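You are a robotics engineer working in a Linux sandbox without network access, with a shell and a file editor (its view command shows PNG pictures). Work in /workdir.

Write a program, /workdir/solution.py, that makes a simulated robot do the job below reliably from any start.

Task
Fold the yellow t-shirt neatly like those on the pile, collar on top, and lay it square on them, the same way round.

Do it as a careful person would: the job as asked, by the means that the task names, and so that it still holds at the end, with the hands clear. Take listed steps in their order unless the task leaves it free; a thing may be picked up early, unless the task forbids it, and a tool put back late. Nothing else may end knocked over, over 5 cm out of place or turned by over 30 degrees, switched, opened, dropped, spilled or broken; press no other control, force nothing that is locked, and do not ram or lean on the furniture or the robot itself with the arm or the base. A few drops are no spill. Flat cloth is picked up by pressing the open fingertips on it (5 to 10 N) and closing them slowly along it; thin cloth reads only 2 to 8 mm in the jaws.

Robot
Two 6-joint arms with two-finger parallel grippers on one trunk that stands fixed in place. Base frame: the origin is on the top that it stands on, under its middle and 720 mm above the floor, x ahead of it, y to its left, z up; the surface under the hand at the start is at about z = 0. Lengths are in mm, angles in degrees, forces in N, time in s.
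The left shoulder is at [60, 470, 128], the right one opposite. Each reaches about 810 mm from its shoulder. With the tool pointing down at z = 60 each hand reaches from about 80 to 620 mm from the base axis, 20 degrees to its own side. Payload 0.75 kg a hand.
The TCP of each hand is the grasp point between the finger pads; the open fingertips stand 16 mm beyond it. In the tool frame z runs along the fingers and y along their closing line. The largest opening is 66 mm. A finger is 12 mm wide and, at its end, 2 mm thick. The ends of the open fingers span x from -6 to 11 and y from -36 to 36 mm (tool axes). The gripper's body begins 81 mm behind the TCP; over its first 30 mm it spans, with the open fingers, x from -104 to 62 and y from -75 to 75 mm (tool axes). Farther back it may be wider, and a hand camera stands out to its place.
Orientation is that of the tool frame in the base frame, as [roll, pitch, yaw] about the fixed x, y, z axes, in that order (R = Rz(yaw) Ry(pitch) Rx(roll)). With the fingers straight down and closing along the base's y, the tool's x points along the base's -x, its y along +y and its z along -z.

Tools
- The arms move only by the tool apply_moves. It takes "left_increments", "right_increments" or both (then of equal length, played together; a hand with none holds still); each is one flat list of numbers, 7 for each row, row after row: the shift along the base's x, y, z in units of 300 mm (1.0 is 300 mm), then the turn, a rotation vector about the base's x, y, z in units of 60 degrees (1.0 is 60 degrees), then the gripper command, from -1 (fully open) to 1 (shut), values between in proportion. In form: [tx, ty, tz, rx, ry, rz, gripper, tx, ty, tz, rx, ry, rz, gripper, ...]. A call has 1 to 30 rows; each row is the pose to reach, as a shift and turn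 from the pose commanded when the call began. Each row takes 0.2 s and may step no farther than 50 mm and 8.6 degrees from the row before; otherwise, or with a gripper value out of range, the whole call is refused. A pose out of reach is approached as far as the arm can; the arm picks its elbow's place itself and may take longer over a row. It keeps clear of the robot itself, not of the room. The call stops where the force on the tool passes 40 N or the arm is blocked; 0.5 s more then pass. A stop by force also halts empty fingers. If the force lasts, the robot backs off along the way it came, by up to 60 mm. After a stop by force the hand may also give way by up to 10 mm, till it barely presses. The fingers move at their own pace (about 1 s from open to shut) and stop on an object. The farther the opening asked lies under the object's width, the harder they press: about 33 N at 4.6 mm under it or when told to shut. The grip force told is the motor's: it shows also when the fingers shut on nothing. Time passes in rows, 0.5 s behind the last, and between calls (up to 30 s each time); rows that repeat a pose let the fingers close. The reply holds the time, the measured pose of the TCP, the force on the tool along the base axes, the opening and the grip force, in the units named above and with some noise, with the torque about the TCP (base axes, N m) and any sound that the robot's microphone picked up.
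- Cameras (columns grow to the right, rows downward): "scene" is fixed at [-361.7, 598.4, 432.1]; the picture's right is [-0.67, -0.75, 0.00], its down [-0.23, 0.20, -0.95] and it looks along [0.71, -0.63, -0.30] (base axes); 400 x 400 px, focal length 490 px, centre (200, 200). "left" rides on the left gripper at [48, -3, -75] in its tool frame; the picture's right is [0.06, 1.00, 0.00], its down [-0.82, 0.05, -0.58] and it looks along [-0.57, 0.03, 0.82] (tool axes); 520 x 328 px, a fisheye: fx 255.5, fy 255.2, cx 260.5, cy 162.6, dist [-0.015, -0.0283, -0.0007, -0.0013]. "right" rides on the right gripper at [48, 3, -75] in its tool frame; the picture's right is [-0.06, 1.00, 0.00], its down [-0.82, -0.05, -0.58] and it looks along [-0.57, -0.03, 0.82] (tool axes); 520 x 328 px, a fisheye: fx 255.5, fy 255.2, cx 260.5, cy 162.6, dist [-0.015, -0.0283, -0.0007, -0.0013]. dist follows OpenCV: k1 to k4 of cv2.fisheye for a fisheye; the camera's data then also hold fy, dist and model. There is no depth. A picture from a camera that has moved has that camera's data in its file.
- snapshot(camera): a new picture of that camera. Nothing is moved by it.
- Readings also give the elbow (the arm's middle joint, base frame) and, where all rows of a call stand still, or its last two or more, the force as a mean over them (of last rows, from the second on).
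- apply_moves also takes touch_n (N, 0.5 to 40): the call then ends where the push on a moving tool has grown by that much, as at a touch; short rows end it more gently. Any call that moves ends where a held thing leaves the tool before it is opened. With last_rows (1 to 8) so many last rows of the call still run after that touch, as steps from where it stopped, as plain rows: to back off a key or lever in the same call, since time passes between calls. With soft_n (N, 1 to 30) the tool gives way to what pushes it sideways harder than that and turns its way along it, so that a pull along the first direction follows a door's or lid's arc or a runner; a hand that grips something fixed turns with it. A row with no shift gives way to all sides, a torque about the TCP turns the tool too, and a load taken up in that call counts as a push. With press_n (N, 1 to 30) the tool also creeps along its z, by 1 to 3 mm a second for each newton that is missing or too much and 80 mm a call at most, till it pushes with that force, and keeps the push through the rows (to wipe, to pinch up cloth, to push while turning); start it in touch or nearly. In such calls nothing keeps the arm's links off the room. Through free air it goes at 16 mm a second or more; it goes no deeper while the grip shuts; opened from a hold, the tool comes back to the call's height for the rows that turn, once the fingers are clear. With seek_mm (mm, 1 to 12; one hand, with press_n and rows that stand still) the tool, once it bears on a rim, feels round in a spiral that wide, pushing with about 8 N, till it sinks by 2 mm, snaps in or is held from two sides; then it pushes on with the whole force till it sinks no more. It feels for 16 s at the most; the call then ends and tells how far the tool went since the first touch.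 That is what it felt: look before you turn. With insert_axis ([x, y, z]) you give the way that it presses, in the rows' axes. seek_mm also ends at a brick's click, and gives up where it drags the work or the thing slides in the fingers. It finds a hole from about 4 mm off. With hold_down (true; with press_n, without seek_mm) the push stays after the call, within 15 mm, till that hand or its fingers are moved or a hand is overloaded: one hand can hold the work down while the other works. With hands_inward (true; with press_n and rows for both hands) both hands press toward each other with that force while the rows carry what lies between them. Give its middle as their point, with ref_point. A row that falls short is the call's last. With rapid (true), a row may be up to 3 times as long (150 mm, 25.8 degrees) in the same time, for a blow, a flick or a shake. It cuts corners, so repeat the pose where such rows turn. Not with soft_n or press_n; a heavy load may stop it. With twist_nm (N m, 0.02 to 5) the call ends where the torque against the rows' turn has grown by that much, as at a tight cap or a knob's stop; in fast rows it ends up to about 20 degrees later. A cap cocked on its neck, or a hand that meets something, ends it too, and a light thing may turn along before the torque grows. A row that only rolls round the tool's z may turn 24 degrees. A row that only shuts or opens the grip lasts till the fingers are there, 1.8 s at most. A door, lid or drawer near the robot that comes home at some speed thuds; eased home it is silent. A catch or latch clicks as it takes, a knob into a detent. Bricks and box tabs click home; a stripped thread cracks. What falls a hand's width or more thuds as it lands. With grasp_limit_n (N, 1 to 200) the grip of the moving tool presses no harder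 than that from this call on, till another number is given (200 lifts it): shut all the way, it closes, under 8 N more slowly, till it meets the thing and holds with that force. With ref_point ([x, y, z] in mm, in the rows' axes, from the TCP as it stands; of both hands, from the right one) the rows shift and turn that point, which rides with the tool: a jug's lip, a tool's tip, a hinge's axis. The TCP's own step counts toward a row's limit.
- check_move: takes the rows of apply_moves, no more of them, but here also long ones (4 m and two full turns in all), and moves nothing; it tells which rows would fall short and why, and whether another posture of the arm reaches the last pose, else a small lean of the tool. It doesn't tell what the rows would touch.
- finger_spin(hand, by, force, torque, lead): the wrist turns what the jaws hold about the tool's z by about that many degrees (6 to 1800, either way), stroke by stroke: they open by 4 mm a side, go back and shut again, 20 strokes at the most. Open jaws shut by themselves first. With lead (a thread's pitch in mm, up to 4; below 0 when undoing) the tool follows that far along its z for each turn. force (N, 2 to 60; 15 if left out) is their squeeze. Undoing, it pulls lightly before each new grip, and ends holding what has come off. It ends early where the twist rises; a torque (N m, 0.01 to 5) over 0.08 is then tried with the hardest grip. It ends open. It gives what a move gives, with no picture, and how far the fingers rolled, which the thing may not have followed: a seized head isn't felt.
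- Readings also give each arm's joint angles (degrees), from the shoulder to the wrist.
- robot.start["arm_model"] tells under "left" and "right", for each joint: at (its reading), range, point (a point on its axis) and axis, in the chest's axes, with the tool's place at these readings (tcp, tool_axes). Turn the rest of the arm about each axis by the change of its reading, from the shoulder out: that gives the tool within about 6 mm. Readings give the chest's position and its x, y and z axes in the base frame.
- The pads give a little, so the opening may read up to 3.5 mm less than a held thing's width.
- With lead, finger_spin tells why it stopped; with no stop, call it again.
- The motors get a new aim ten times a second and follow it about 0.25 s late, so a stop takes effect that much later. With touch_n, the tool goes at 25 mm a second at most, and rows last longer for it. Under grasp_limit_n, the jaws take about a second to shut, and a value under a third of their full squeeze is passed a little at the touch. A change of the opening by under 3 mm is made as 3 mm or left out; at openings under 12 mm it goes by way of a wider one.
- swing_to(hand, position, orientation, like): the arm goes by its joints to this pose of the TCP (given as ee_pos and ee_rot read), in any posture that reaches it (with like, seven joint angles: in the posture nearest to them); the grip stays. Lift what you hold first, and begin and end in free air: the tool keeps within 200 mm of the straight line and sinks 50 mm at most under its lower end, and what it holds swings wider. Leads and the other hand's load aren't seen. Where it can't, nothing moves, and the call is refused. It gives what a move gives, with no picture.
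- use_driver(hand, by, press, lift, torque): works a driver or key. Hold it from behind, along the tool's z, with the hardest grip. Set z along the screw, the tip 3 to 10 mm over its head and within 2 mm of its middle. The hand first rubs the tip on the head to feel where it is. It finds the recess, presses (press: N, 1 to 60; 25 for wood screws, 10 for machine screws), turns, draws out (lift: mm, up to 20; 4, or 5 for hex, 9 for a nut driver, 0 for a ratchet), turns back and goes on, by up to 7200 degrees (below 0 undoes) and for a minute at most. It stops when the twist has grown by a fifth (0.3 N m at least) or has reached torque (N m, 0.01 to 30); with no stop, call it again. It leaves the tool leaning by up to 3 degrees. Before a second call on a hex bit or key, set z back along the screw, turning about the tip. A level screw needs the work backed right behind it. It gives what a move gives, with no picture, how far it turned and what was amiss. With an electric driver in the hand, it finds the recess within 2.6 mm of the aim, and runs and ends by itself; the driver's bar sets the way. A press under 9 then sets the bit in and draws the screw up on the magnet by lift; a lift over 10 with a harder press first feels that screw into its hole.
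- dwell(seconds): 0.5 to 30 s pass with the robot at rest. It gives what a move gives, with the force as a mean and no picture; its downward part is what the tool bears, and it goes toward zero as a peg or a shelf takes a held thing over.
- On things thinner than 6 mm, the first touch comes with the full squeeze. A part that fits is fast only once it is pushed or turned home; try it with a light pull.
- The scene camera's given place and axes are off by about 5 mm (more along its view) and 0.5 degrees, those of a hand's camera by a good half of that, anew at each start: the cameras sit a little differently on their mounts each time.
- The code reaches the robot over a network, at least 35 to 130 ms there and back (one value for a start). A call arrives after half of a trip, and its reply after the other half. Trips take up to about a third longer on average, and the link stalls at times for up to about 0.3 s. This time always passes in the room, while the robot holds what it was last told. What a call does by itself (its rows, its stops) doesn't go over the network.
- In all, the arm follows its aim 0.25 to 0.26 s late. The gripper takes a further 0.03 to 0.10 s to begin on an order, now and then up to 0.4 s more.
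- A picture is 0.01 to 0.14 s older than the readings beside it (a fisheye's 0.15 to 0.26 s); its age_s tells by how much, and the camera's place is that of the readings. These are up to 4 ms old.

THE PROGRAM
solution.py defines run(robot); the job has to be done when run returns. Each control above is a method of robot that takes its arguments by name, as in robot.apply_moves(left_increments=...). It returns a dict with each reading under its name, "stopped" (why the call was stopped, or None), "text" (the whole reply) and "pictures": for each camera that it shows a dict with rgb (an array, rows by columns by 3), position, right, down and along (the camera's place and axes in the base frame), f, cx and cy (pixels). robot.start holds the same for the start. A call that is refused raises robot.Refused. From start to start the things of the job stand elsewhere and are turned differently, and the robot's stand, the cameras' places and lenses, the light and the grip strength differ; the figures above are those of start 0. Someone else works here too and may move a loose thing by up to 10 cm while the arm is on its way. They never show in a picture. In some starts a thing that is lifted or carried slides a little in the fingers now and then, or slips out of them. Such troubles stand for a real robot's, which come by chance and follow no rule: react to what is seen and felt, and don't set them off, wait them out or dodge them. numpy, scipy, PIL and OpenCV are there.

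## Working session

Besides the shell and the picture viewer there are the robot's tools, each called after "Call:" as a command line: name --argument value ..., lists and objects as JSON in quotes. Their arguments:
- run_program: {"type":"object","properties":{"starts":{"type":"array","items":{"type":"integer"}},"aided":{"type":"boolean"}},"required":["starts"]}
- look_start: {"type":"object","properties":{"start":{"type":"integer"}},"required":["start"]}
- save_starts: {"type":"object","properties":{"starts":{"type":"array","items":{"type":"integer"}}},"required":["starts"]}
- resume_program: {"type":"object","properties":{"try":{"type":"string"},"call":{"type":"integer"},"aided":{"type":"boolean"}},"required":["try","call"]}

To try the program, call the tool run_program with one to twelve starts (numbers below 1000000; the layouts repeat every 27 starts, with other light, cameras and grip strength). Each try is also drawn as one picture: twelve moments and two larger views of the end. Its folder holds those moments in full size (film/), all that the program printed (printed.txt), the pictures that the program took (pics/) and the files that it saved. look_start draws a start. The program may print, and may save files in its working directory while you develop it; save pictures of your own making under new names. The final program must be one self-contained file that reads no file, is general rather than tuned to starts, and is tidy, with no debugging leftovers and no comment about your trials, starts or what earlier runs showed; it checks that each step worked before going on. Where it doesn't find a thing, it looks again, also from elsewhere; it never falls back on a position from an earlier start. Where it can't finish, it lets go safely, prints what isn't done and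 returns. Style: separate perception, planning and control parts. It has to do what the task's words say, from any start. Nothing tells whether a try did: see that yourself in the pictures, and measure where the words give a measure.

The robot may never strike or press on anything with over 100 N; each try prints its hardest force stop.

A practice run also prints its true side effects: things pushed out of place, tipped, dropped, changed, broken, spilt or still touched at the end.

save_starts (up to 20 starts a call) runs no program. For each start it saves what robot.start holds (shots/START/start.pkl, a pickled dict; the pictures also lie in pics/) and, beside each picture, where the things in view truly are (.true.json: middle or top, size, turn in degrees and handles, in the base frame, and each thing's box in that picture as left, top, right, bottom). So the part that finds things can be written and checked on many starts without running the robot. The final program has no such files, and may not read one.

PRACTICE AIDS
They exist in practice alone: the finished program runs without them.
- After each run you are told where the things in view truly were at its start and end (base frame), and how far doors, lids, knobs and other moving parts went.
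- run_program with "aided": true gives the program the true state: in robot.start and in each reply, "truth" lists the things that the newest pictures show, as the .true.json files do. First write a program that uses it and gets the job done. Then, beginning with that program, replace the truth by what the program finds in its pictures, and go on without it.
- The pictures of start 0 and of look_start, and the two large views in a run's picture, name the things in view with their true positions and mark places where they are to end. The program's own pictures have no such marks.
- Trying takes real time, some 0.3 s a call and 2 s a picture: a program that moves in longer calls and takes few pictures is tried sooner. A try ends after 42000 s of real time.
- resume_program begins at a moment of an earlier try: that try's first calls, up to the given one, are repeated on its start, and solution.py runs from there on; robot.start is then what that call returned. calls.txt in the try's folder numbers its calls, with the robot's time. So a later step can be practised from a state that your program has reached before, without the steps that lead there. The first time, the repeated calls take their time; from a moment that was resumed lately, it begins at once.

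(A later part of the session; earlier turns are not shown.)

```bash
cd /workdir; cat src/e_control.py
```

```text
# ---------------------------------------------------------------------------
# Control
# ---------------------------------------------------------------------------

# Camera stations of both hands: fingertips, outward lean, spin.
LOOK = [(((420, 200, 370), 25, 160), ((420, -150, 350), 28, 160)),
        (((220, 190, 300), 15, 150), ((170, -200, 310), 15, 150)),
        (((440, 100, 360), 35, 125), ((440, -120, 370), 35, 125))]
LOOK_AGAIN = [(((330, 120, 360), 25, 160), ((330, -150, 350), 25, 160)),
              (((400, 200, 280), 0, 90), ((400, -170, 280), 0, 90)),
              (((80, 150, 220), 25, 160), ((80, -150, 230), 25, 160)),
              (((-60, 250, 220), 0, 125), ((-60, -250, 230), 0, 125))]
SURVEY = [(((420, 130, 180), 35, 90), ((420, -150, 180), 35, 90)),
          (((400, 200, 200), 0, 0), ((400, -170, 200), 0, 0)),
          (((410, 190, 250), 10, -80), ((410, -170, 250), 10, -80))]

ROW_SHIFT, ROW_TURN, CALL_ROWS = 46.0, 8.0, 30
HOLDING_WIDTH = 0.6


def tcp(links):
    return links.tip - TCP_TO_TIP * links.tool[..., 2]


def subdivided(rows, parts):
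    steps = np.arange((len(rows) - 1) * parts + 1) / parts
    return np.stack([np.interp(steps, np.arange(len(rows)), column) for column in rows.T], -1)


def press_depth(hand, point):
    """How far to aim under the cloth for a push of some 8 N: the arm is softer the farther it reaches."""
    return np.clip(length(point[:2] - SHOULDER[hand][:2]) / 100.0, 2.5, 7.0)


class Hands:
    """Moves both arms along joint paths, pinches and releases, and takes pictures."""

    def __init__(self, robot, room):
        self.robot, self.room, self.reading = robot, room, robot.start
        self.arms = {hand: Arm(hand) for hand in HANDS}
        self.planner = Planner(self.arms, room)
        self.aims = {hand: self.joints(hand) for hand in HANDS}
        self.openings = dict.fromkeys(HANDS, FULL_OPENING)
        self.adrift = set(HANDS)
        self.fingers = {}

    def joints(self, hand):
        mirror = -SIDE[hand]
        return np.delete(self.reading[hand + "_joint angles"], 2) * [mirror, 1, 1, mirror, 1, mirror]

    def tip(self, hand):
        return self.arms[hand].links(self.joints(hand)).tip

    def holding(self, hand):
        return self.reading[hand + "_grip_width"] > HOLDING_WIDTH

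    def play(self, rows):
        """Send rows of joint angles, in as many calls as they need."""
        while len(next(iter(rows.values()))):
            increments = {}
            for hand, joints in rows.items():
                origin, links = forward(hand, self.aims[hand]), forward(hand, joints[:CALL_ROWS])
                grip = np.full(len(links.tip), 1.0 - 2.0 * self.openings[hand] / FULL_OPENING)
                increments[hand] = np.c_[(tcp(links) - tcp(origin)) / 300.0,
                                         rotation_between(origin.tool, links.tool) / 60.0, grip]
            turned = np.max([length(values[:, 3:6]) for values in increments.values()], 0) * 60.0
            count = np.argmax(np.r_[turned, 180.0] > 170.0)
            self.reading = self.robot.apply_moves(**{hand + "_increments": values[:count].ravel().tolist()
                                                     for hand, values in increments.items()})
            if self.reading["stopped"] or "out of reach" in self.reading["text"]:
                self.aims.update({hand: self.joints(hand) for hand in rows})
                self.adrift.update(rows)
                raise Setback(self.reading["stopped"] or "a hand fell short of its path")
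            self.aims.update({hand: joints[count - 1] for hand, joints in rows.items()})
            rows = {hand: joints[count:] for hand, joints in rows.items()}

    def follow(self, paths, paces=ROW_SHIFT, wait_before=0, wait_after=0):
        """Go from the present aims along joint paths of equal length."""
        paths = {hand: subdivided(np.vstack([self.aims[hand], joints]), 4) for hand, joints in paths.items()}
        paces, needs = np.repeat(paces, 4) if np.ndim(paces) else paces, []
        for hand, joints in paths.items():
            links = forward(hand, joints)
            needs += [length(np.diff(tcp(links), axis=0)) / np.minimum(paces, ROW_SHIFT),
                      length(rotation_between(links.tool[:-1], links.tool[1:])) / ROW_TURN]
        clock = np.r_[0.0, np.cumsum(np.max(needs, 0) + 1e-6)]
        ticks = np.linspace(0.0, clock[-1], int(np.ceil(clock[-1])) + 1)[1:]
        ticks = np.r_[[0.0] * wait_before, ticks, [clock[-1]] * wait_after]
        self.play({hand: np.stack([np.interp(ticks, clock, column) for column in joints.T], -1)
                   for hand, joints in paths.items()})

    def travel(self, goals, descents=None):
        """Go through free air with open hands and come to rest; a hand without a goal is parked."""
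        goals = {hand: goals[hand] if hand in goals else self.planner.parked(hand) for hand in HANDS}
        ends = {**goals, **(descents or {})}
        self.openings = dict.fromkeys(HANDS, FULL_OPENING)
        self.follow({hand: np.vstack([joints, np.linspace(goals[hand], ends[hand], 5)])
                     for hand, joints in self.planner.route(self.aims, goals).items()}, wait_after=3)

    def bend_elbows(self):
        """Get a stretched arm to bend the usual way: with the wrist at its limit it cannot bend the other."""
        for hand in HANDS:
            joints = self.aims[hand].copy()
            if joints[2] < 20.0:
                joints[2], joints[4] = max(joints[2], 11.2), 126.0
                self.follow({hand: np.linspace(joints, joints + [0, -15, 30, 0, 0, 0], 10)}, 20.0)

    def anchor(self):
        """Tell the robot the aims outright, where its own may have come to differ from them."""
        for hand in sorted(self.adrift):
            links = forward(hand, self.aims[hand])
            angles = Rotation.from_matrix(links.tool).as_euler("xyz", degrees=True)
            self.reading = self.robot.swing_to(hand=hand, position=tcp(links).tolist(), orientation=angles.tolist(),
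                                               like=list(self.reading[hand + "_joint angles"]))
        self.adrift.clear()

    def view(self, hand):
        return View(self.arms[hand], self.robot.snapshot(camera=hand)["pictures"][hand], self.joints(hand))

    def views(self, stations):
        views = []
        for station in stations:
            self.travel({hand: self.arms[hand].joints(*view_pose(hand, *pose)) for hand, pose in zip(HANDS, station)})
            views += [self.view(hand) for hand in HANDS]
        for view in views:
            self.fingers[view.arm.hand] = self.fingers.get(view.arm.hand, True) & ~view.open
        self.anchor()
        return views

    def pinch(self, plan, outline):
        """Look closely, press the open fingertips on the cloth and shut them. Returns the corrections."""
        grips = plan.grips
        poses = {hand: (at_height(grips[hand].point, path.tips[0, 2]), path.tools[0])
                 for hand, path in plan.paths.items()}
        hovers = {hand: self.arms[hand].joints(tip + HOVER * UP, tool) for hand, (tip, tool) in poses.items()}
        self.travel({hand: joints - [0, 8, 0, 0, 0, 0] for hand, joints in hovers.items()}, hovers)
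        shifts, lags, goals, depths = {}, {}, {}, {}
        for hand, (tip, _) in poses.items():
            shifts[hand] = at_height(outline.shift_in(self.view(hand), self.fingers[hand], grips[hand]), 0.0)
            lags[hand], depths[hand] = self.tip(hand) - (tip + HOVER * UP), press_depth(hand, tip)
            goals[hand] = tip + shifts[hand] - lags[hand] - depths[hand] * UP
        self.openings.update({hand: grip.opening for hand, grip in grips.items()})
        heights, paces = np.array([25.0, 12.0, 0.0]), np.array([25.0, 13.0, 12.0])
        for _ in range(5):
            self.follow({hand: self.arms[hand].joints(goals[hand] + heights[:, None] * UP, tool)
                         for hand, (_, tool) in poses.items()}, paces)
            held_up = {hand: (self.tip(hand) - goals[hand] - lags[hand])[2] for hand in poses}
            if all(held_up[hand] > 0.55 * depths[hand] for hand in poses):
                break
            for hand in poses:
                goals[hand] = goals[hand] - (depths[hand] - held_up[hand]) * UP
            heights, paces = np.zeros(1), 12.0
        self.openings.update(dict.fromkeys(poses, 0.0))
        shares = np.array([[0.35], [0.7], [1.0]])[-3 if any(grip.sweep for grip in grips.values()) else -1:]
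        self.play({hand: self.arms[hand].joints(goals[hand] + shares * (plan.paths[hand].tips[0] - tip), tool)
                   for hand, (tip, tool) in poses.items()})
        if len(shares) > 1:
            self.play({hand: self.aims[hand][None] for hand in poses})
        if not all(self.holding(hand) for hand in poses):
            raise Setback("the fingers caught no cloth")
        return shifts

    def carry(self, plan, outline):
        """Pinch the cloth, take it along the planned paths, and let go before their last leg."""
        shifts = self.pinch(plan, outline)
        paths = {hand: leading(hand, self.arms[hand].joints(path.tips + shifts[hand], path.tools))
                 for hand, path in plan.paths.items()}
        for first, last in zip(plan.rests, plan.rests[1:]):
            releasing = last == plan.rests[-1]
            if releasing:
                self.openings.update(dict.fromkeys(paths, PINCH_OPENING))
            self.follow({hand: joints[first + 1:last + 1] for hand, joints in paths.items()},
                        plan.paces[first:last], wait_before=int(releasing))
            if not releasing and not all(self.holding(hand) for hand in paths):
                raise Setback("the cloth slipped out of the fingers")

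    def upright(self, hand, height):
        """Joint angles that put the hand at a height over its spot, as upright as it can stand there."""
        links = self.arms[hand].links(self.aims[hand])
        tip = at_height(links.tip[:2], height + self.room.surface(links.tip[:2], 40.0))
        toward = outward(hand, tip)
        tools = tool_axes(toward - self.aims[hand][5], np.arange(0.0, 101.0, 5.0)[:, None] * unit(toward))
        usable = self.planner.feasible(hand, tip, tools)
        return self.arms[hand].joints(tip, tools[usable.argmax()]) if usable.any() else self.aims[hand]

    def let_go(self):
        """Put down whatever the hands hold and lift them clear."""
        shut = [hand for hand in HANDS if self.openings[hand] == 0.0]
        high = [hand for hand in shut if self.holding(hand) and self.tip(hand)[2] > 90.0]
        if high:
            self.follow({hand: np.linspace(self.aims[hand], self.upright(hand, 70.0), 20) for hand in high})
        self.openings.update(dict.fromkeys(shut, PINCH_OPENING))
        self.follow({hand: self.aims[hand] - np.linspace(0.0, 8.0 * (self.tip(hand)[2] < 150.0), 5)[:, None]
                     * [0, 1, 0, 0, 0, 0] for hand in HANDS}, wait_before=1)
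```

```bash
cd /workdir; cat src/d_planning.py
```

```text
# ---------------------------------------------------------------------------
# Planning: free space and the hands' paths
# ---------------------------------------------------------------------------

# Balls that cover a hand: place from the fingertips in tool axes, and radius.
HAND_BALLS = np.array([
    [0, -36, -4, 8], [0, 36, -4, 8], [0, -42, -55, 18], [0, 42, -55, 18],
    [0, -52, -112, 26], [0, 0, -112, 28], [0, 52, -112, 26], [45, 0, -100, 22],
    [-76, 0, -130, 32], [-35, 0, -140, 32], [0, 0, -165, 36], [0, 0, -215, 36]], float)
BALL_RADII = np.r_[HAND_BALLS[:, 3], [30.0] * 4]
FINGER_BALLS = 4
BALL_TRAVEL = np.outer(np.sign(HAND_BALLS[:, 1]) * (np.arange(len(HAND_BALLS)) < FINGER_BALLS), [0.0, 0.5, 0.0])
POST_FOOT_RADIUS, POST_RADIUS, POST_SLOPE = 55.0, 22.0, 0.3
# The post's foot and the arms' bases as upright blocks: x, y, half side, radius of the corners and height.
BLOCKS = [(0.0, 0.0, 0.0, POST_FOOT_RADIUS, 45.0), (0.0, 0.0, 0.0, 42.0, 100.0),
          *((*SHOULDER[hand][:2], *block) for hand in HANDS for block in [(115.0, 0.0, 99.0), (0.0, 58.0, 160.0)])]
ELBOW_RADIUS, HAND_GAP = 55.0, 30.0
HOVER = 45.0

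# A waypoint: the turn counts from the pinch, the pace is in mm a row, and a rest ends a leg.
# `flipped` tells how far the pinched cloth is turned over; `lean` tips the tool.
Way = namedtuple("Way", "point height turn pace rest flipped lean", defaults=(0.0, 40.0, False, 0.0, (0.0, 0.0)))
Stance = namedtuple("Stance", "cost closing yaw tilt")
Path = namedtuple("Path", "tips tools")
Carry = namedtuple("Carry", "grips paths paces rests")


def balls(links, opening=FULL_OPENING):
    places = HAND_BALLS[:, :3] + np.multiply.outer(opening - FULL_OPENING, BALL_TRAVEL)
    hand = links.tip[..., None, :] + places @ np.swapaxes(links.tool, -1, -2)
    share = np.array([0.15, 0.3, 0.45, 0.6])[:, None]
    forearm = links.wrist[..., None, :] * (1 - share) + links.elbow[..., None, :] * share
    return np.concatenate([hand, forearm], -2)


def gap_between(first, second, opening=FULL_OPENING):
    """The free distance between two arms' hands and forearms."""
    distances = length(balls(first, opening)[..., :, None, :] - balls(second, opening)[..., None, :, :])
    return (distances - BALL_RADII[:, None] - BALL_RADII).min((-1, -2))


def swept(grip):
    return grip.point + grip.sweep * unit(grip.closing)


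def cant(grip):
    """How far the hand tips so that its inner finger stands as much higher as the cloth is thick."""
    return np.degrees(grip.thickness / grip.opening)


def pinching_tool(grip, stance):
    lean = np.asarray(stance.tilt)[..., None] * unit(stance.yaw) + cant(grip) * unit(stance.closing)
    return tool_axes(stance.yaw, lean)


def view_pose(hand, tip, lean, spin):
    toward = outward(hand, tip)
    return np.array(tip, float), tool_axes(toward + SIDE[hand] * spin, lean * unit(toward))


class Room:
    """What the hands keep clear of: the table, the walls, the robot's post and the pile."""

    def __init__(self):
        self.walls = unit(np.array([-90.0, 90.0])), np.full(2, LEAST_SIDE_ROOM)
        self.pile, self.pile_top = None, 0.0

    def wall_distance(self, xy):
        normals, distances = self.walls
        return (distances - xy @ normals.T).min(-1)

    def surface(self, xy, margin=0.0):
        if self.pile is None:
            return np.zeros(np.shape(xy)[:-1])
        return self.pile_top * (self.pile.distance(xy) < margin)

    def clearance(self, links, opening=FULL_OPENING):
        """The least free distance round an arm; only the fingers may touch down."""
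        centres = balls(links, opening)
        xy, z = centres[..., :2], centres[..., 2]
        post = length(xy + np.maximum(z - 80.0, 0.0)[..., None] * [POST_SLOPE, 0.0]) - POST_RADIUS
        free = np.minimum(self.wall_distance(xy), post)
        for x, y, half, radius, height in BLOCKS:
            beside = np.maximum(length(np.maximum(np.abs(xy - [x, y]) - half, 0.0)) - radius, 0.0)
            free = np.minimum(free, np.hypot(beside, np.maximum(z - height, 0.0)))
        free = free - BALL_RADII - 10.0
        above = z - self.surface(xy, BALL_RADII) - BALL_RADII
        elbow = self.wall_distance(links.elbow[..., :2]) - ELBOW_RADIUS
        return np.min([free.min(-1), above[..., FINGER_BALLS:].min(-1), elbow], 0)


class Planner:
    """Chooses how the hands stand to pinch the cloth and how they lean as they carry it."""

    LEANS = np.arange(-45.0, 101.0, 5.0)

    def __init__(self, arms, room):
        self.arms, self.room = arms, room

    def links(self, hand, tips, tools):
        return self.arms[hand].links(self.arms[hand].joints(tips, tools))

    def feasible(self, hand, tips, tools, opening=FULL_OPENING):
        joints = self.arms[hand].joints(tips, tools)
        return (joint_margin(joints) > 0) & (self.room.clearance(self.arms[hand].links(joints), opening) > 0)

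    def stances(self, hand, grip, floor):
        """The stances in which the hand can pinch, best first."""
        skew, flip, tilt = (grid.ravel() for grid in np.meshgrid(
            np.arange(-90.0, 90.0, 10.0), [0.0, 180.0], np.arange(-42.0, 43.0, 7.0)))
        yaw = grip.closing - 90.0 + skew + flip
        tools = pinching_tool(grip, Stance(0.0, grip.closing + skew, yaw, tilt))
        usable = np.all([self.feasible(hand, at_height(grip.point, floor + z), tools) for z in (0.0, HOVER)], 0)
        cost = (np.abs(skew) + np.maximum(np.abs(skew) - 45.0, 0.0) + 0.5 * np.abs(tilt)
                + 7.0 * (1.0 - unit(yaw - grip.inward)[:, 0]))
        order = np.flatnonzero(usable)[np.argsort(cost[usable])]
        return [Stance(cost[i], grip.closing + skew[i], yaw[i], tilt[i]) for i in order]

    def path(self, hand, grip, stance, samples, openings, other_arm=None):
        """The path through the samples that leans the tool as little as the arm and the other arm allow, or None."""
        tips = samples[:, :3].copy()
        tips[0, :2] = grip.point + grip.sweep * unit(stance.closing)
        yaws = stance.yaw + samples[:, 3] + samples[:, 4] * wrap(2 * (grip.over - stance.closing))
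        travelled = np.r_[0.0, np.cumsum(length(np.diff(tips, axis=0)))]
        kept = (np.clip(1.0 - travelled / 300.0, 0.0, 1.0)[:, None] * stance.tilt * unit(stance.yaw)
                + cant(grip) * unit(stance.closing + samples[:, 3]) + samples[:, 5:])
        radial = unit(outward(hand, tips))
        tools = tool_axes(yaws[:, None], kept[:, None] + self.LEANS[:, None] * radial[:, None])
        cost = np.where(self.feasible(hand, tips[:, None], tools, openings[:, None]), np.abs(self.LEANS), np.inf)
        if other_arm:
            gap = gap_between(self.links(hand, tips[:, None], tools), Links(*(part[:, None] for part in other_arm)),
                              openings[:, None])
            cost += np.maximum(HAND_GAP + 6.0 - gap, 0.0) ** 2
        change = np.abs(self.LEANS[:, None] - self.LEANS)
        change = np.where(change <= 10.0, change ** 2, np.inf)
        total, choices = np.where(self.LEANS == 0.0, 0.0, np.inf), []
        for row in cost[1:]:
            choices.append((total + change).argmin(1))
            total = (total + change).min(1) + row
        if not np.isfinite(total.min()):
            return None
        steps = [total.argmin()]
        for choice in reversed(choices):
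            steps.append(choice[steps[-1]])
        leans = self.LEANS[steps[::-1]]
        leans = np.where(leans < 0.0, leans, ndimage.maximum_filter1d(leans, 3))
        leans = ndimage.uniform_filter1d(leans, 3)
        leans[0] = 0.0
        path = Path(tips, tool_axes(yaws, kept + leans[:, None] * radial))
        joints = self.arms[hand].joints(*path)
        return path if np.abs(np.diff(joints, axis=0)).max() < 30.0 and joint_margin(joints).min() > -3.0 else None

    def carry(self, grips, ways):
        """Plan pinching as `grips` tell and going along `ways`; the last leg is that of the opened hands."""
        floors = {hand: float(self.room.surface(grip.point, 30.0)) + grip.thickness / 2 for hand, grip in grips.items()}
        marks = {hand: np.array([[*swept(grip), floors[hand], 0.0, 0.0, 0.0, 0.0]]
                                + [[*way.point, way.height, way.turn, way.flipped, *way.lean] for way in ways[hand]])
                 for hand, grip in grips.items()}
        stretches = np.max([length(np.diff(mark, axis=0) * [1, 1, 1, 3, 200, 3, 3]) for mark in marks.values()], 0)
        counts = np.ceil(stretches / 20.0 + 1e-6).astype(int)
        stops = np.r_[0, np.cumsum(counts)]
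        samples = {hand: np.stack([np.interp(np.arange(stops[-1] + 1), stops, column) for column in mark.T], -1)
                   for hand, mark in marks.items()}
        lead = next(iter(ways.values()))
        paces = np.repeat([way.pace for way in lead], counts)
        rests = [0] + [stop for stop, way in zip(stops[1:], lead) if way.rest]
        openings = np.where(np.arange(stops[-1] + 1) < rests[-2], 12.0, PINCH_OPENING)

        @functools.lru_cache(None)
        def alone(hand, stance):
            return self.path(hand, grips[hand], stance, samples[hand], openings)

        def pinch_pose(hand, stance):
            return Path(at_height(grips[hand].point, floors[hand]), pinching_tool(grips[hand], stance))

        def together(choice):
            paths = {hand: alone(hand, stance) for hand, stance in choice.items()}
            for other, hand in itertools.permutations(grips, 2):
                if not self.apart(paths, openings):
                    paths[hand] = self.path(hand, grips[hand], choice[hand], samples[hand], openings,
                                            self.links(other, *paths[other])) or paths[hand]
            return paths if self.apart(paths, openings) else None

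        stances = [[(hand, stance) for stance in self.stances(hand, grips[hand], floors[hand])[:60]] for hand in grips]
        choices = sorted(itertools.product(*stances), key=lambda choice: sum(stance.cost for _, stance in choice))
        possible = (dict(choice) for choice in choices if all(alone(*entry) for entry in choice)
                    and self.apart({entry[0]: pinch_pose(*entry) for entry in choice}))
        best, least = None, np.inf
        for choice in itertools.islice(possible, 40):
            cost = sum(stance.cost for stance in choice.values())
            if cost >= least:
                break
            paths = together(choice)
            if paths:
                cost += sum(max(np.degrees(np.arccos(min(-path.tools[rests[-2], 2, 2], 1.0))) - 45.0, 0.0) for path in paths.values())
                if cost < least:
                    best, least = Carry(grips, paths, paces, rests), cost
        if best is None:
            raise Unreachable("the hands cannot reach that far")
        return best

    def apart(self, paths, opening=FULL_OPENING):
        return len(paths) < 2 or gap_between(*(self.links(hand, *paths[hand]) for hand in HANDS), opening).min() > HAND_GAP

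    def parked(self, hand):
        return self.arms[hand].joints(*view_pose(hand, (340, 380 * SIDE[hand], 280), 15, 90))

    def leg(self, starts, ends):
        """How crowded a straight joint move of both arms is, and its paths, with the hands' spins timed best."""
        share = np.linspace(0.0, 1.0, 31)[:, None]
        timings = [np.hstack([share] * 5 + [spin])
                   for spin in (share, np.minimum(2 * share, 1.0), np.maximum(2 * share - 1, 0.0))]
        options = [[starts[hand] + timing * (ends[hand] - starts[hand]) for timing in timings] for hand in HANDS]

        def crowding(pair):
            links = [self.arms[hand].links(joints) for hand, joints in zip(HANDS, pair)]
            spare = [gap_between(*links) - HAND_GAP, *(self.room.clearance(arm) for arm in links)]
            return (np.minimum(spare, 0.0) ** 2).sum()

        best = min(itertools.product(*options), key=crowding)
        return crowding(best), best

    def route(self, starts, ends):
        """Joint paths of both arms through free air: at once, one after the other, or with one parked between."""
        detours = [[]] + [[{**starts, hand: ends[hand]}] for hand in HANDS] \
            + [[{**pose, hand: self.parked(hand)} for pose in (starts, ends)] for hand in HANDS]
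        routes = []
        for stops in detours:
            legs = [self.leg(*pair) for pair in zip([starts] + stops, stops + [ends])]
            routes.append((sum(crowding for crowding, _ in legs), [paths for _, paths in legs]))
            if routes[-1][0] < 50.0:
                break
        return dict(zip(HANDS, np.concatenate(min(routes, key=lambda route: route[0])[1], 1)))


# ---------------------------------------------------------------------------
# Planning: what to do with the cloth
# ---------------------------------------------------------------------------

REACH = 725.0
PINCH_DEPTH = 14.0
SLEEVE_GAP = 446.0
SLEEVE_HANG, HEM_HANG = 315.0, 410.0
SAG = 100.0
LET_GO, RETREAT = 5.0, 60.0
FOLD_ROUND = 10.0


def choose_placement(room, width):
    """Where the flat shirt is to lie so that the hands reach all its folds with most to spare."""
    x, y, toward = (grid.ravel() for grid in np.meshgrid(
        np.arange(240.0, 480.0, 8.0), np.arange(-20.0, 240.0, 8.0), np.arange(85.0, 128.0, 2.5)))
    centres = np.stack([x, y], -1)
    axes = unit(np.stack([toward - 90.0, toward], -1))

    def place(*points):
        return centres[:, None] + np.array(points) @ axes

    def reach(hand, *points):
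        return REACH - length(place(*points) - SHOULDER[hand][:2])

    near = np.array([-1, 1])
    hem, sleeve = HEM + PINCH_DEPTH * unit(HEM_INWARD), SLEEVE + PINCH_DEPTH * unit(SLEEVE_INWARD)
    hung = hem + [0.0, HEM_HANG + 20.0]
    outline = place(*SHIRT.points[::3])
    margins = [reach("right", hem, hem * near), reach("left", sleeve),
               reach("left", [width / 2 - 12.0, hem[1]]) + 15.0, reach("right", [12.0 - width / 2, 185.0]),
               room.wall_distance(place(hem, sleeve)) - 45.0,
               room.pile.distance(outline) - 5.0, room.pile.distance(place(hem * near)) - 45.0,
               length(outline) - POST_FOOT_RADIUS - 20.0, length(place(sleeve * near)) - 125.0,
               reach("right", hung * near) - 10.0]
    best = np.hstack(margins).min(1).argmax()
    return Shape(centres[best], toward[best])


def letting_go(last, floor, comb=(0.0, 0.0)):
    """Come to rest over the end of a way, open, move on by `comb` to flatten the pinched cloth, and rise."""
    last = last._replace(height=floor + LET_GO, pace=22.0, rest=False)
    combed = last._replace(point=last.point + comb)
    return [last._replace(rest=True), combed, combed._replace(height=floor + RETREAT, pace=40.0, rest=True)]


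def dragging(room, grip, escape, extra_turn):
    """Pull a corner out toward `escape`, let the shirt hang from it and trail it over the table."""
    start = np.array([260.0, -10.0])
    toward = next((angle for angle in np.arange(50.0, 90.0, 2.0)
                   if room.wall_distance(start + 470.0 * unit(angle)) > 110.0), 90.0)
    turn = wrap(toward + 180.0 - grip.inward) + extra_turn
    clear = grip.point + 80.0 * unit(escape)
    floor = float(room.surface(grip.point))
    return [Way(grip.point + 20.0 * unit(escape), floor + 35.0), Way(clear, floor + 100.0),
            Way(0.8 * clear + 0.2 * start, 300.0, 0.4 * turn, 45.0), Way(start, 520.0, turn, 45.0, True),
            Way(start + 60.0 * unit(toward), 450.0, turn, 35.0), Way(start + 430.0 * unit(toward), 60.0, turn, 45.0),
            *letting_go(Way(start + 470.0 * unit(toward), 0.0, turn), 0.0)]


def far_pair(outline, held):
    """A corner that a hand has just let go, and a far one that hung from it.

    Hung from one hand, the other sleeve trails on the outer side; hung from two, it is the sharpest corner below.
    """
    def promise(pair):
        anchor, corner = pair
        return length(corner.point - anchor.point) + (0.6 * corner.point[0] if len(held) == 1 else -4.0 * corner.angle)

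    corners = outline.corners()
    anchors = [min(corners, key=lambda corner: length(corner.point - point)) for point in held]
    pairs = [(anchor, corner) for anchor in anchors for corner in corners
             if length(corner.point - anchor.point) > (380.0 if len(held) == 1 else 300.0) and length(corner.point - held).min() > 150.0]
    return max(pairs, key=promise, default=None)


def span(points):
    """The middle, heading and length of the line from the right hand's point to the left's."""
    across = points["left"] - points["right"]
    return points["right"] + across / 2, 90.0 + wrap(heading(across) - 90.0), length(across)


def hanging(room, grips, tops, height, closings=None, flipped=0.0, lean=np.zeros(2)):
    """Lift the cloth with both hands until it hangs free, and bring them over `tops`.

    The hands end up closing along `closings` if they are given; the left one ends up tipped by `lean`.
    """
    first, last = span({hand: swept(grip) for hand, grip in grips.items()}), span(tops)
    ways = {}
    for hand, grip in grips.items():
        turn = last[1] - first[1]
        if closings:
            turn += wrap(2 * (closings[hand] - grip.closing - turn)) / 2
        ways[hand] = [Way(swept(grip), float(room.surface(grip.point)) + 40.0, pace=30.0, flipped=0.2 * flipped)]
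        for share, lift, pace in [(0.1, 0.55, 45.0), (0.3, 0.95, 45.0), (0.57, 1.0, 45.0), (0.85, 1.0, 45.0),
                                  (1.0, 1.0, 30.0)]:
            middle, across, gap = (a + share * (b - a) for a, b in zip(first, last))
            ways[hand].append(Way(middle + SIDE[hand] * gap / 2 * unit(across), lift * height, share * turn,
                                  pace, share == 1.0, 0.5 * flipped, share * lean * (hand == "left")))
    return ways


def laying(room, grips, ends, toward, hang, drag, closings=None, flipped=0.0):
    """Let the shirt hang from both hands, and draw it out on the table along `toward` to end at `ends`."""
    forth = unit(toward)
    ways = hanging(room, grips, {hand: end - (hang + drag - 20.0) * forth for hand, end in ends.items()},
                   hang + 25.0, closings, flipped)
    for hand, way in ways.items():
        low = Way(ends[hand] - (drag + 25.0) * forth, 40.0, way[-1].turn, flipped=flipped)
        way += [way[-1]._replace(point=way[-1].point + 40.0 * forth, height=hang - 25.0, rest=False),
                low, *letting_go(low._replace(point=ends[hand]), 0.0)]
    return ways


def lowering(first, last, forth, hang, floor):
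    """Lay cloth that hangs at one waypoint down along `forth` up to another, without pulling it over its bed."""
    return [Way(last.point - (1.0 - ahead) * hang * forth, floor + rise * hang, last.turn, 30.0, False,
                first.flipped + ahead * (last.flipped - first.flipped),
                first.lean + ahead * np.subtract(last.lean, first.lean))
            for ahead, rise in [(0.0, 1.0), (0.3, 0.78), (0.6, 0.52), (0.85, 0.28)]]


def stacking(room, grips, packet, dodge, comb, pitch):
    """Let the folded shirt hang from its collar's end, and lay it on the pile from its folded edge on.

    The left hand tips by `dodge` to get round the robot's post.
    """
    forth = unit(room.pile.heading)
    spots = {hand: packet.local(swept(grip)) for hand, grip in grips.items()}
    hang = np.mean([spot[1] for spot in spots.values()]) + packet.length / 2
    ends = {hand: room.pile.place(spot) for hand, spot in spots.items()}
    ways = hanging(room, grips, {hand: end - (hang - 10.0) * forth for hand, end in ends.items()},
                   room.pile_top + hang + 25.0, lean=-dodge * forth)
    for hand, way in ways.items():
        if room.surface(packet.centre):
            way[:-1] = lowering(way[-1], Way(swept(grips[hand]), 0.0), unit(packet.heading), hang, room.pile_top)[::-1]
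        last = Way(ends[hand], 0.0, way[-1].turn, lean=-pitch * forth + 0.3 * way[-1].lean)
        way += [*lowering(way[-1], last, forth, hang - 10.0, room.pile_top + 5.0),
                *letting_go(last, room.pile_top + 12.0, -comb * unit(grips[hand].closing + last.turn))]
    return ways


def halving(grip, strip, size, comb, height):
    """Lift the strip by a shoulder, which draws its hem within easy reach, and lay the shoulder on the hem.

    The upper half comes out `size` long.
    """
    forth, start = -unit(strip.heading), swept(grip)
    upper = size - (strip.length / 2 - strip.local(start)[1])
    top = Way(start - 10.0 * forth, height, pace=35.0, rest=True, flipped=0.5)
    last = Way(start + (2 * upper + FOLD_ROUND - (height - SAG)) * forth, 0.0, flipped=1.0)
    return [Way(top.point, 40.0, pace=30.0, flipped=0.2), top,
            *lowering(top, last, forth, upper, 10.0), *letting_go(last, 12.0, comb * forth)]


def folding(grip, frame, fold):
    """A low arc that rolls the cloth over until its folded edge lies on the fold line."""
    beyond, normal = beyond_fold(frame.local(grip.point), *fold)
    start, end = swept(grip), grip.point + (2 * beyond - 4.0) * (frame.place(-normal) - frame.centre)
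    top = min(37.0 + 0.28 * length(end - start), 90.0)
    arc = [(0.06, 0.55, 0.2), (0.25, 0.9, 0.45), (0.5, 1.0, 0.7), (0.75, 0.85, 0.9), (0.93, 0.6, 1.0)]
    return [*(Way(start + share * (end - start), rise * top, pace=32.0, flipped=flipped)
              for share, rise, flipped in arc), *letting_go(Way(end, 0.0, flipped=1.0), 7.0)]
```

```bash
cd /workdir; cat src/a_geometry.py src/c_shape.py; cat src/z_a.py
```

```text
"""Fold the yellow t-shirt like those on the pile and lay it square on them.

The shirt is drawn out of its heap, spread face down, folded at both sides and
in half, and carried to the pile. After every step the hands let go and their
cameras look at the result. Lengths are in mm and angles in degrees.
"""
import functools
import itertools
from collections import namedtuple

import cv2
import numpy as np
from scipy import ndimage
from scipy.optimize import least_squares
from scipy.spatial.transform import Rotation


class Setback(Exception):
    """A step did not work."""


class Unreachable(Setback):
    """A step cannot be done from where things lie; nothing has moved."""


# ---------------------------------------------------------------------------
# Geometry and kinematics
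# ---------------------------------------------------------------------------

HANDS = ("left", "right")
SIDE = {"left": 1, "right": -1}
SHOULDER = {hand: np.array([60.0, 470.0 * SIDE[hand], 128.0]) for hand in HANDS}
UPPER_ARM = np.array([59.5, 0.0, 300.0])
FOREARM = 300.0
WRIST_TO_TIP = 215.7
TCP_TO_TIP = 16.0
FULL_OPENING = 66.0
JOINT_LOW = np.array([-170.0, -100.0, 28.0, -160.0, 12.0, -172.0])
JOINT_HIGH = np.array([170.0, 68.0, 172.0, 160.0, 123.0, 172.0])
UP = np.array([0.0, 0.0, 1.0])

Links = namedtuple("Links", "elbow wrist tip tool roll_axis pitch_axis")


def unit(angle):
    angle = np.radians(angle)
    return np.stack([np.cos(angle), np.sin(angle)], -1)


def heading(vector):
    vector = np.asarray(vector)
    return np.degrees(np.arctan2(vector[..., 1], vector[..., 0]))


def length(vector):
    return np.linalg.norm(vector, axis=-1)


def wrap(angle):
    return (angle + 180.0) % 360.0 - 180.0


def at_height(xy, z):
    xy = np.asarray(xy, float)
    return np.concatenate([xy, np.broadcast_to(z, xy.shape[:-1])[..., None]], -1)


def rotation(vector):
    vector = np.asarray(vector, float)
    matrices = Rotation.from_rotvec(vector.reshape(-1, 3), degrees=True).as_matrix()
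    return matrices.reshape(vector.shape + (3,))


def rotation_between(start, end):
    turn = end @ np.swapaxes(start, -1, -2)
    vectors = Rotation.from_matrix(turn.reshape(-1, 3, 3)).as_rotvec(degrees=True)
    return vectors.reshape(turn.shape[:-1])


def rot_y(angle):
    return rotation(np.multiply.outer(angle, [0.0, 1.0, 0.0]))


def rot_z(angle):
    return rotation(np.multiply.outer(angle, UP))


def tool_axes(yaw, lean):
    """Fingers down and closing across `yaw`, then tipped along the 2-vector `lean`."""
    return rotation(np.cross(at_height(lean, 0.0), UP)) @ rot_z(yaw) @ rot_y(180.0)


def outward(hand, points):
    """Heading from the hand's shoulder to the points."""
    return heading(np.asarray(points)[..., :2] - SHOULDER[hand][:2])


def resample(corners, spacing):
    """Evenly spaced points along a closed polygon."""
    ring = np.vstack([corners, corners[:1]])
    way = np.r_[0.0, np.cumsum(length(np.diff(ring, axis=0)))]
    steps = np.arange(0.0, way[-1], spacing)
    return np.stack([np.interp(steps, way, column) for column in ring.T], -1)


def forward(hand, joints):
    q = np.moveaxis(np.asarray(joints, float), -1, 0)
    upper = rot_z(q[0]) @ rot_y(q[1])
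    fore = upper @ rot_y(q[2])
    rolled = fore @ rot_z(q[3])
    tool = rolled @ rot_y(q[4]) @ rot_z(q[5])
    elbow = SHOULDER[hand] + upper @ UPPER_ARM
    wrist = elbow + FOREARM * fore[..., 2]
    tip = wrist + WRIST_TO_TIP * tool[..., 2]
    return Links(elbow, wrist, tip, tool, fore[..., 2], rolled[..., 1])


def inverse(hand, tip, tool):
    """Elbow-up joint angles for a fingertip pose; out of reach, the arm comes out straight."""
    wrist = tip - WRIST_TO_TIP * tool[..., 2] - SHOULDER[hand]
    upper = length(UPPER_ARM)
    cosine = (length(wrist) ** 2 - upper ** 2 - FOREARM ** 2) / (2 * upper * FOREARM)
    bend = np.arccos(np.clip(cosine, -1.0, 1.0))
    crank = np.arctan2(UPPER_ARM[0], UPPER_ARM[2])
    shoulder = np.degrees(np.arctan2(length(wrist[..., :2]), wrist[..., 2]) - crank
                          - np.arctan2(FOREARM * np.sin(bend), upper + FOREARM * np.cos(bend)))
    waist, elbow = heading(wrist), np.degrees(bend + crank)
    rest = np.swapaxes(rot_z(waist) @ rot_y(shoulder + elbow), -1, -2) @ tool
    pitch = np.degrees(np.arccos(np.clip(rest[..., 2, 2], -1.0, 1.0)))
    spin = np.degrees(np.arctan2(rest[..., 2, 1], -rest[..., 2, 0]))
    return np.stack([waist, shoulder, elbow, heading(rest[..., 2]), pitch, spin], -1)


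def joint_margin(joints):
    return np.minimum(joints - JOINT_LOW, JOINT_HIGH - joints).min(-1)


def leading(hand, joints):
    """Aims that run ahead of a joint path by as much as shoulder and elbow give way, most when they lift."""
    lifting = [np.zeros(2)]
    for step in np.diff(joints[:, 1:3], axis=0):
        lifting.append(np.clip(lifting[-1] - step / 1.6, 0.0, 1.0))
    shoulder, elbow = np.transpose(lifting)
    reach = length((forward(hand, joints).wrist - SHOULDER[hand])[:, :2])
    aims = joints.copy()
    aims[:, 1] -= reach / 500.0 * (0.4 + 1.45 * shoulder)
    aims[:, 2] -= 0.3 + 0.9 * elbow
    return aims


class Arm:
    """Relates an arm's joint readings to where its fingertips and camera truly are."""

    # Joint offsets, shift of the base, turn and shift of the camera on its mount.
    SPREAD = np.array([1, 1, 1, 3, 3, 3, 3, 3, 3, 0.3, 0.3, 0.3, 3, 3, 3], float)
    WRIST_DROOP = 0.5

    def __init__(self, hand):
        self.hand = hand
        self.errors = np.zeros(len(self.SPREAD))

    def droop(self, joints):
        links = forward(self.hand, joints)
        torque = np.cross(UP, links.tool[..., 2]) * self.WRIST_DROOP
        droop = np.zeros(np.shape(joints))
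        droop[..., 3] = (torque * links.roll_axis).sum(-1)
        droop[..., 4] = (torque * links.pitch_axis).sum(-1)
        return droop

    def links(self, joints, errors=None):
        errors = self.errors if errors is None else errors
        links = forward(self.hand, joints + errors[..., :6] + self.droop(joints))
        return links._replace(tip=links.tip + errors[..., 6:9])

    def joints(self, tip, tool):
        joints = inverse(self.hand, tip - self.errors[6:9], tool)
        return joints - self.errors[:6] - self.droop(joints)


# ---------------------------------------------------------------------------
# Perception: the shirt's shape
# ---------------------------------------------------------------------------

# The pattern of a flat t-shirt about its middle: across to the right, and along to the collar.
HEM = np.array([157.0, -212.0])
ARMPIT = np.array([157.0, 40.0])
CUFF = np.array([197.0, 22.0])
SLEEVE = np.array([240.0, 106.0])
SHOULDER_SEAM = np.array([150.0, 166.0])
COLLAR = np.array([50.0, 209.0])
NECK = np.array([20.0, 200.0])
HEM_INWARD, SLEEVE_INWARD = 135.0, 195.0
PATTERN_CELL, PATTERN_SPAN = 2.0, 600.0


class Pattern:
    """A flat piece of cloth, given by the corners of its right half."""

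    def __init__(self, *half):
        corners = np.vstack([half, np.array(half[::-1]) * [-1, 1]])
        size = int(2 * PATTERN_SPAN / PATTERN_CELL)
        cells = ((corners[:, ::-1] + PATTERN_SPAN) / PATTERN_CELL).round().astype(np.int32)
        self.field = PATTERN_CELL * signed_distance(cv2.fillPoly(np.zeros((size, size), np.uint8), [cells], 1) > 0)
        self.points = resample(corners, 14.0)

    def distance(self, points):
        return lookup(self.field, (points + PATTERN_SPAN) / PATTERN_CELL)


SHIRT = Pattern(HEM, ARMPIT, CUFF, SLEEVE, SHOULDER_SEAM, COLLAR, NECK)
BODY = Pattern(HEM, SHOULDER_SEAM, COLLAR, NECK)


def beyond_fold(points, angle, offset):
    """How far points lie beyond a fold line, and the line's normal."""
    normal = unit(angle)
    return (points * normal).sum(-1, keepdims=True) - np.asarray(offset)[..., None], normal


def folded(points, folds):
    for angle, offset in folds:
        beyond, normal = beyond_fold(points, angle, offset)
        points = points - 2 * np.maximum(beyond, 0.0) * normal
    return points


class Shape:
    """The shirt lying on the table, folded along lines given as (normal's angle, offset).

    The sleeves may be tucked in.
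    """

    def __init__(self, centre, toward, folds=()):
        self.frame = Box(np.asarray(centre, float), toward, 0.0, 0.0)
        self.folds = [tuple(fold) for fold in folds]

    def place(self, points):
        return self.frame.place(folded(np.asarray(points, float), self.folds))

    def folded_along(self, fold):
        return Shape(self.frame.centre, self.frame.heading, self.folds + [fold])

    def corner(self, point, inward, side):
        """A corner of the pattern's right half, or for side -1 its mirror image, on the table."""
        tip, inside = self.place(np.array([point, point + 5.0 * unit(inward)]) * [side, 1])
        return Corner(tip, heading(inside - tip))

    def distance(self, xy, pattern):
        """The signed distance of table points from the folded pattern."""
        points = self.frame.local(xy)[None]
        cut = np.full(points.shape[:-1], -np.inf)
        for angle, offset in reversed(self.folds):
            beyond, normal = beyond_fold(points, angle, offset)
            cut = np.concatenate([np.maximum(cut, beyond[..., 0])] * 2)
            points = np.concatenate([points, points - 2 * beyond * normal])
        return np.maximum(cut, pattern.distance(points)).min(0)

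    def errors(self, outline):
        """How far the outline is from this shape, and this shape's edges are outside the outline."""
        points = outline.points[::3]
        return np.r_[np.maximum(self.distance(points, SHIRT), 0.0) + np.minimum(self.distance(points, BODY), 0.0),
                     np.maximum(outline.distance(self.place(BODY.points)), 0.0)]

    def misfit(self, outline):
        return np.sqrt(np.mean(self.errors(outline) ** 2))

    def fitted(self, outline):
        def shape(values):
            return Shape(values[:2], values[2], values[3:].reshape(-1, 2))

        def errors(values):
            return np.r_[shape(values).errors(outline), values[3:] - start[3:]]

        start = np.r_[self.frame.centre, self.frame.heading, np.ravel(self.folds)]
        return shape(least_squares(errors, start, x_scale="jac", loss="soft_l1", f_scale=3.0, max_nfev=25).x)


def find_hem(outline):
    """How well the outline fits a hem that lies spread out with the sides next to it, and the shirt's shape."""
    edges = BODY.points[(BODY.points[:, 1] < -60.0) & (length(np.abs(BODY.points) - np.abs(HEM)) > 40.0)]

    def errors(pose):
        return outline.distance(Shape(pose[:2], pose[2]).place(edges))

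    found = [(np.inf, None)]
    for corner, side in itertools.product(outline.corners(), (1, -1)):
        toward = corner.inward - 45.0 * side
        centre = Shape(corner.point, toward).place(-HEM * [side, 1])
        if outline.distance(Shape(centre, toward).place([0.0, -100.0])) < -60.0:
            pose = least_squares(errors, np.r_[centre, toward], loss="soft_l1", f_scale=3.0).x
            shape = Shape(pose[:2], pose[2])
            stray = np.maximum(shape.distance(outline.points, SHIRT) - 25.0, 0.0)
            found.append((np.sqrt(np.mean(errors(pose) ** 2) + np.mean(stray ** 2)), shape))
    return min(found, key=lambda entry: entry[0])

import sys,os; sys.path.insert(0,'/workdir/dev')
import rec,time,traceback
print=rec.log
# layout: (taper, narrow), HALF, STACK
VARIANTS={
 2:((2.,4.),(15.,50.,45.,205.,-12.),(0.,25.,56.,0.,25.)),
 4:((2.,4.),(15.,50.,45.,205.,-6.),(0.,45.,54.,0.,25.)),
 6:((2.,4.),(15.,50.,45.,205.,-4.),(56.,(70.,70.),50.,14.,30.)),
 24:((3.,10.),(15.,50.,45.,205.,0.),(64.,(90.,75.),52.,14.,30.)),
 9:((2.,4.),(15.,50.,45.,205.,-5.),(56.,(60.,60.),50.,18.,0.)),
 13:((3.,10.),(15.,50.,45.,205.,3.),(80.,(75.,90.),52.,14.,30.)),
 0:((2.,10.),(15.,50.,45.,205.,-4.),(58.,(90.,80.),46.,10.,25.)),
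 18:((3.,10.),(15.,50.,45.,205.,-2.),(66.,(65.,105.),52.,13.,40.)),
 16:((1.,4.),(15.,50.,45.,205.,5.),('F',75.,172.,128.)),
 26:((1.,4.),(15.,50.,45.,205.,5.),('F',120.,142.,112.)),
 1:((3.5,12.),(15.,50.,45.,0.,0.),('D',205.,255.,165.)),
 11:((3.5,12.),(15.,50.,45.,0.,0.),('D',170.,290.,180.)),
}
def sliding(room,grips,box,H,D,L,s_via,s_end,H_end):
    pile=room.pile; spots={h:box.local(swept(g)) for h,g in grips.items()}; u0=unit(box.heading)
    C0=box.place([0.,D-L-box.length/2]); best=None
    for o in np.arange(0.,70.,5.):
        A=pile.place([o,s_via]); E=pile.place([0.,s_end]); fa=heading(A-C0)%360.
        P=[C0+(L+25.*t)*unit(box.heading+t*(fa-box.heading)) for t in np.linspace(0,1,6)]
        P+=[(P[-1]+A)/2]*int(length(A-C0)>L+60)+[A]*int(length(A-C0)>L+35)+[pile.place([.75*o,(2*s_via+s_end)/3]),pile.place([.35*o,(s_via+2*s_end)/3]),E]
        C=C0; F=[box.heading]
        for a,b in zip(P,P[1:]):
            for p in np.linspace(a,b,20): C=p+(C-p)*min(1.,L/length(C-p))
            F.append(heading(b-C)%360.)
        err=pile.local(C-(D-L)*unit(F[-1]))[0]
        if best is None or abs(err)<abs(best[0]): best=err,o,P,F
    err,o,P,F=best; F=np.minimum(F,pile.heading+180.+25.); F[-1]=pile.heading+180.; print(' slide',round(err),o,np.round(F),np.round(P).ravel())
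    Z=np.interp([pile.local(p)[1] if i>4 else 999. for i,p in enumerate(P)],[s_end,s_via-20.,s_via+80.],[room.pile_top+H_end,room.pile_top+H-10.,H])
    return {h:[Way(swept(grips[h]),40.,pace=30.,flipped=0.)]+[Way(p+spots[h][0]*unit(f-90.),z,f-box.heading,36.,i in(5,len(P)-1)) for i,(p,f,z) in enumerate(zip(P,F,Z))] for h in HANDS},spots
def slide_f(room,grips,box,H,D,L):
    pile=room.pile; tail=pile.length/2-5.; ways,spots=sliding(room,grips,box,H,D,L,130.,tail-D,H); Lc=np.mean([s[1] for s in spots.values()])+box.length/2
    for h,w in ways.items():
        at=lambda s,z:Way(pile.place([-spots[h][0],s]),room.pile_top+z,w[-1].turn,28.)
        w+=[at(tail-D-.7*(Lc-D),H/2),*letting_go(at(tail-Lc,0.),room.pile_top+10.)]
    return ways
def slide_d(room,grips,box,H,D,L):
    pile=room.pile; ways,spots=sliding(room,grips,box,H,D,L,70.,-125.,200.); forth=unit(pile.heading); below=box.length/2-np.mean([s[1] for s in spots.values()])
    for h,w in ways.items():
        w[:]=[x._replace(flipped=.2 if i==0 else .5) for i,x in enumerate(w)]
        last=Way(pile.place([-spots[h][0],pile.length/2-below]),0.,w[-1].turn,flipped=1.)
        w+=[*lowering(w[-1],last,forth,pile.length-below,room.pile_top+10.)[1:],*letting_go(last,room.pile_top+12.,45.*forth)]
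    return ways
class Dev(Job):
    def setup(self,layout):
        v=VARIANTS[layout]; print('VARIANT',v); (self.TAPER,self.NARROW),self.HALF,self.STACK=v
    def look(self,height):
        o=Job.look(self,height)
        rec.dump(dict(kind='look',n=self.hands.robot.n,height=height,nviews=len(o.views),play=[v.play for v in o.views],errors={h:a.errors for h,a in self.hands.arms.items()},points=o.points,truth=self.hands.robot.Y,pile=tuple(self.room.pile),top=self.room.pile_top,walls=self.room.walls,shape=self.shape and (tuple(self.shape.frame),self.shape.folds)))
        return o
    def require(self,c,t):
        if not c:
            print('REQUIRE',t)
            if self.stage==self.fold_sides: self.enter(self.halve); raise Setback(t)
    def fold_side(self,outline,fold,*a):
        print(' fold',np.round(fold,1),[int(x) for x in a],'shape',self.shape.frame.centre,round(self.shape.frame.heading,1),np.ravel(self.shape.folds),round(self.shape.misfit(outline),1)); Job.fold_side(self,outline,fold,*a)
    def fold_half(self,o,b):
        print(' strip',np.r_[b.centre,b[1:]])
        if self.HALF[3]: return Job.fold_half(self,o,b)
        grips={h:o.end_grip(b,SIDE[h],*self.HALF[:2],3.) for h in HANDS}
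        self.attempt(o,[(grips,slide_d(self.room,grips,b,*self.STACK[1:]))]); self.stack=self.inspect; self.STACK=(66.,(70.,90.),52.,14.,30.)
    def lay_on_pile(self,o,b):
        print(' packet',np.r_[b.centre,b[1:]])
        if self.STACK[0]!='F': return Job.lay_on_pile(self,o,b)
        b=b._replace(heading=b.heading%360.-180.); grips={h:o.end_grip(b,SIDE[h],10.,46.,4.) for h in HANDS}
        self.attempt(o,[(grips,slide_f(self.room,grips,b,*self.STACK[1:]))]); self.STACK=(66.,(70.,90.),52.,14.,30.)
    def inspect(self):
        R=self.hands.robot; R.snapshot(camera='scene'); o=self.look(self.room.pile_top+14.); p=self.room.pile
        b=Box.around(o.points,p.heading); seam=neckline_strength(o.views,'yellow',b.place([0,b.length/2]),b.heading,self.room.pile_top+20.)
        print('on the pile:',p.local(b.centre),np.round([wrap(b.heading-p.heading),b.width,b.length,100*seam],1),); self.tries+=1
        if self.tries<2 and b.length<250 and b.width<235 and length(b.centre-p.centre)<30 and abs(wrap(b.heading-p.heading))<25: self.lay_on_pile(o,b)
        else: self.stage=None
def traced(name):
    f=getattr(Dev,name)
    def g(self,*a,**k):
        print('STEP',name,'call',self.hands.robot.n,'real',round(time.time()-self.hands.robot.t0)); self.hands.robot.tag=name; return f(self,*a,**k)
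    setattr(Dev,name,g)
for name in('drag','lay_by_hem','lay_by_ends','fold_side','fold_half','lay_on_pile'): traced(name)
_carry=Hands.carry
def carry(self,plan,outline):
    z=next(iter(plan.paths.values())).tips[:,2]; r=list(plan.rests)
    plan=plan._replace(rests=r)
    rec.dump(dict(kind='plan',n=self.robot.n,tag=self.robot.tag,paths={h:tuple(p) for h,p in plan.paths.items()},rests=plan.rests,grips={h:tuple(c) for h,c in plan.grips.items()})); return _carry(self,plan,outline)
Hands.carry=carry
_shift=Outline.shift_in
def shift_in(self,*a):
    s=_shift(self,*a); print('  shift',s); return s
Outline.shift_in=shift_in
def resume(job,R):
    import glob
    for run in sorted(glob.glob('/workdir/runs/0[2-9]*_start*'),reverse=True):
        if not os.path.exists(run+'/log.txt') or open(run+'/log.txt').readline().startswith('resumed'): continue
        if not any(abs(float(l.split()[1])-R.start['time_s'])<.06 for l in open(run+'/calls.txt')): continue
        L=rec.load(run); at=[i for i,e in enumerate(L) if e['kind']=='call' and e['reply'].get('time_s')==R.start['time_s'] and np.allclose(e['reply'].get('left_joint angles',0),R.start['left_joint angles'],atol=.3)]
        if at: break
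    else: raise RuntimeError('no source run')
    print('resumed',run,L[at[0]]['n']); H=job.hands; V=[]
    for e in L:
        if e['kind']=='call' and len(V)<20:
            if e['name']!='snapshot': H.reading=e['reply']
            else: c=e['args']['camera']; V.append(View(H.arms[c],e['reply']['pictures'][c],H.joints(c))); H.fingers[c]=H.fingers.get(c,True)&~V[-1].open
    H.reading=R.start; calibrate(H.arms,V); job.reference=table_texture(V); job.room.walls=find_walls(V); job.room.pile,job.room.pile_top=find_pile(V); job.placement=choose_placement(job.room,job.room.pile.width)
    k=[e for e in L[:at[0]+2] if e['kind']=='look'][-1]; tag=[e for e in L[at[0]:] if e['kind']=='plan'][0]['tag']
    job.shape=Shape(*k['shape'][0][:2],k['shape'][1]); job.box=job.shape.frame._replace(heading=job.shape.frame.heading-180.)
    job.enter({'fold_half':job.halve,'lay_on_pile':job.stack,'fold_side':job.fold_sides if job.shape.folds else job.spread}.get(tag,job.spread))
def script(job,R):
    job.setup(rec.layout(R))
    if R.start['time_s']>0: resume(job,R)
    else: job.survey()
    print('pile',np.r_[job.room.pile.centre,job.room.pile[1:]],job.room.pile_top,'placement',job.placement.frame[:2]); bad=0
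    while job.stage and bad<6:
        if time.time()-R.t0>(2700 if job.stage==job.spread else 5000): job.look(3.); return
        try: job.stage()
        except (Setback,R.Refused) as e: print('SETBACK',e); bad+=1; job.recover()
def run(robot):
    R=rec.Rec(robot)
    try: script(Dev(R),R)
    except Exception: print(traceback.format_exc())
```

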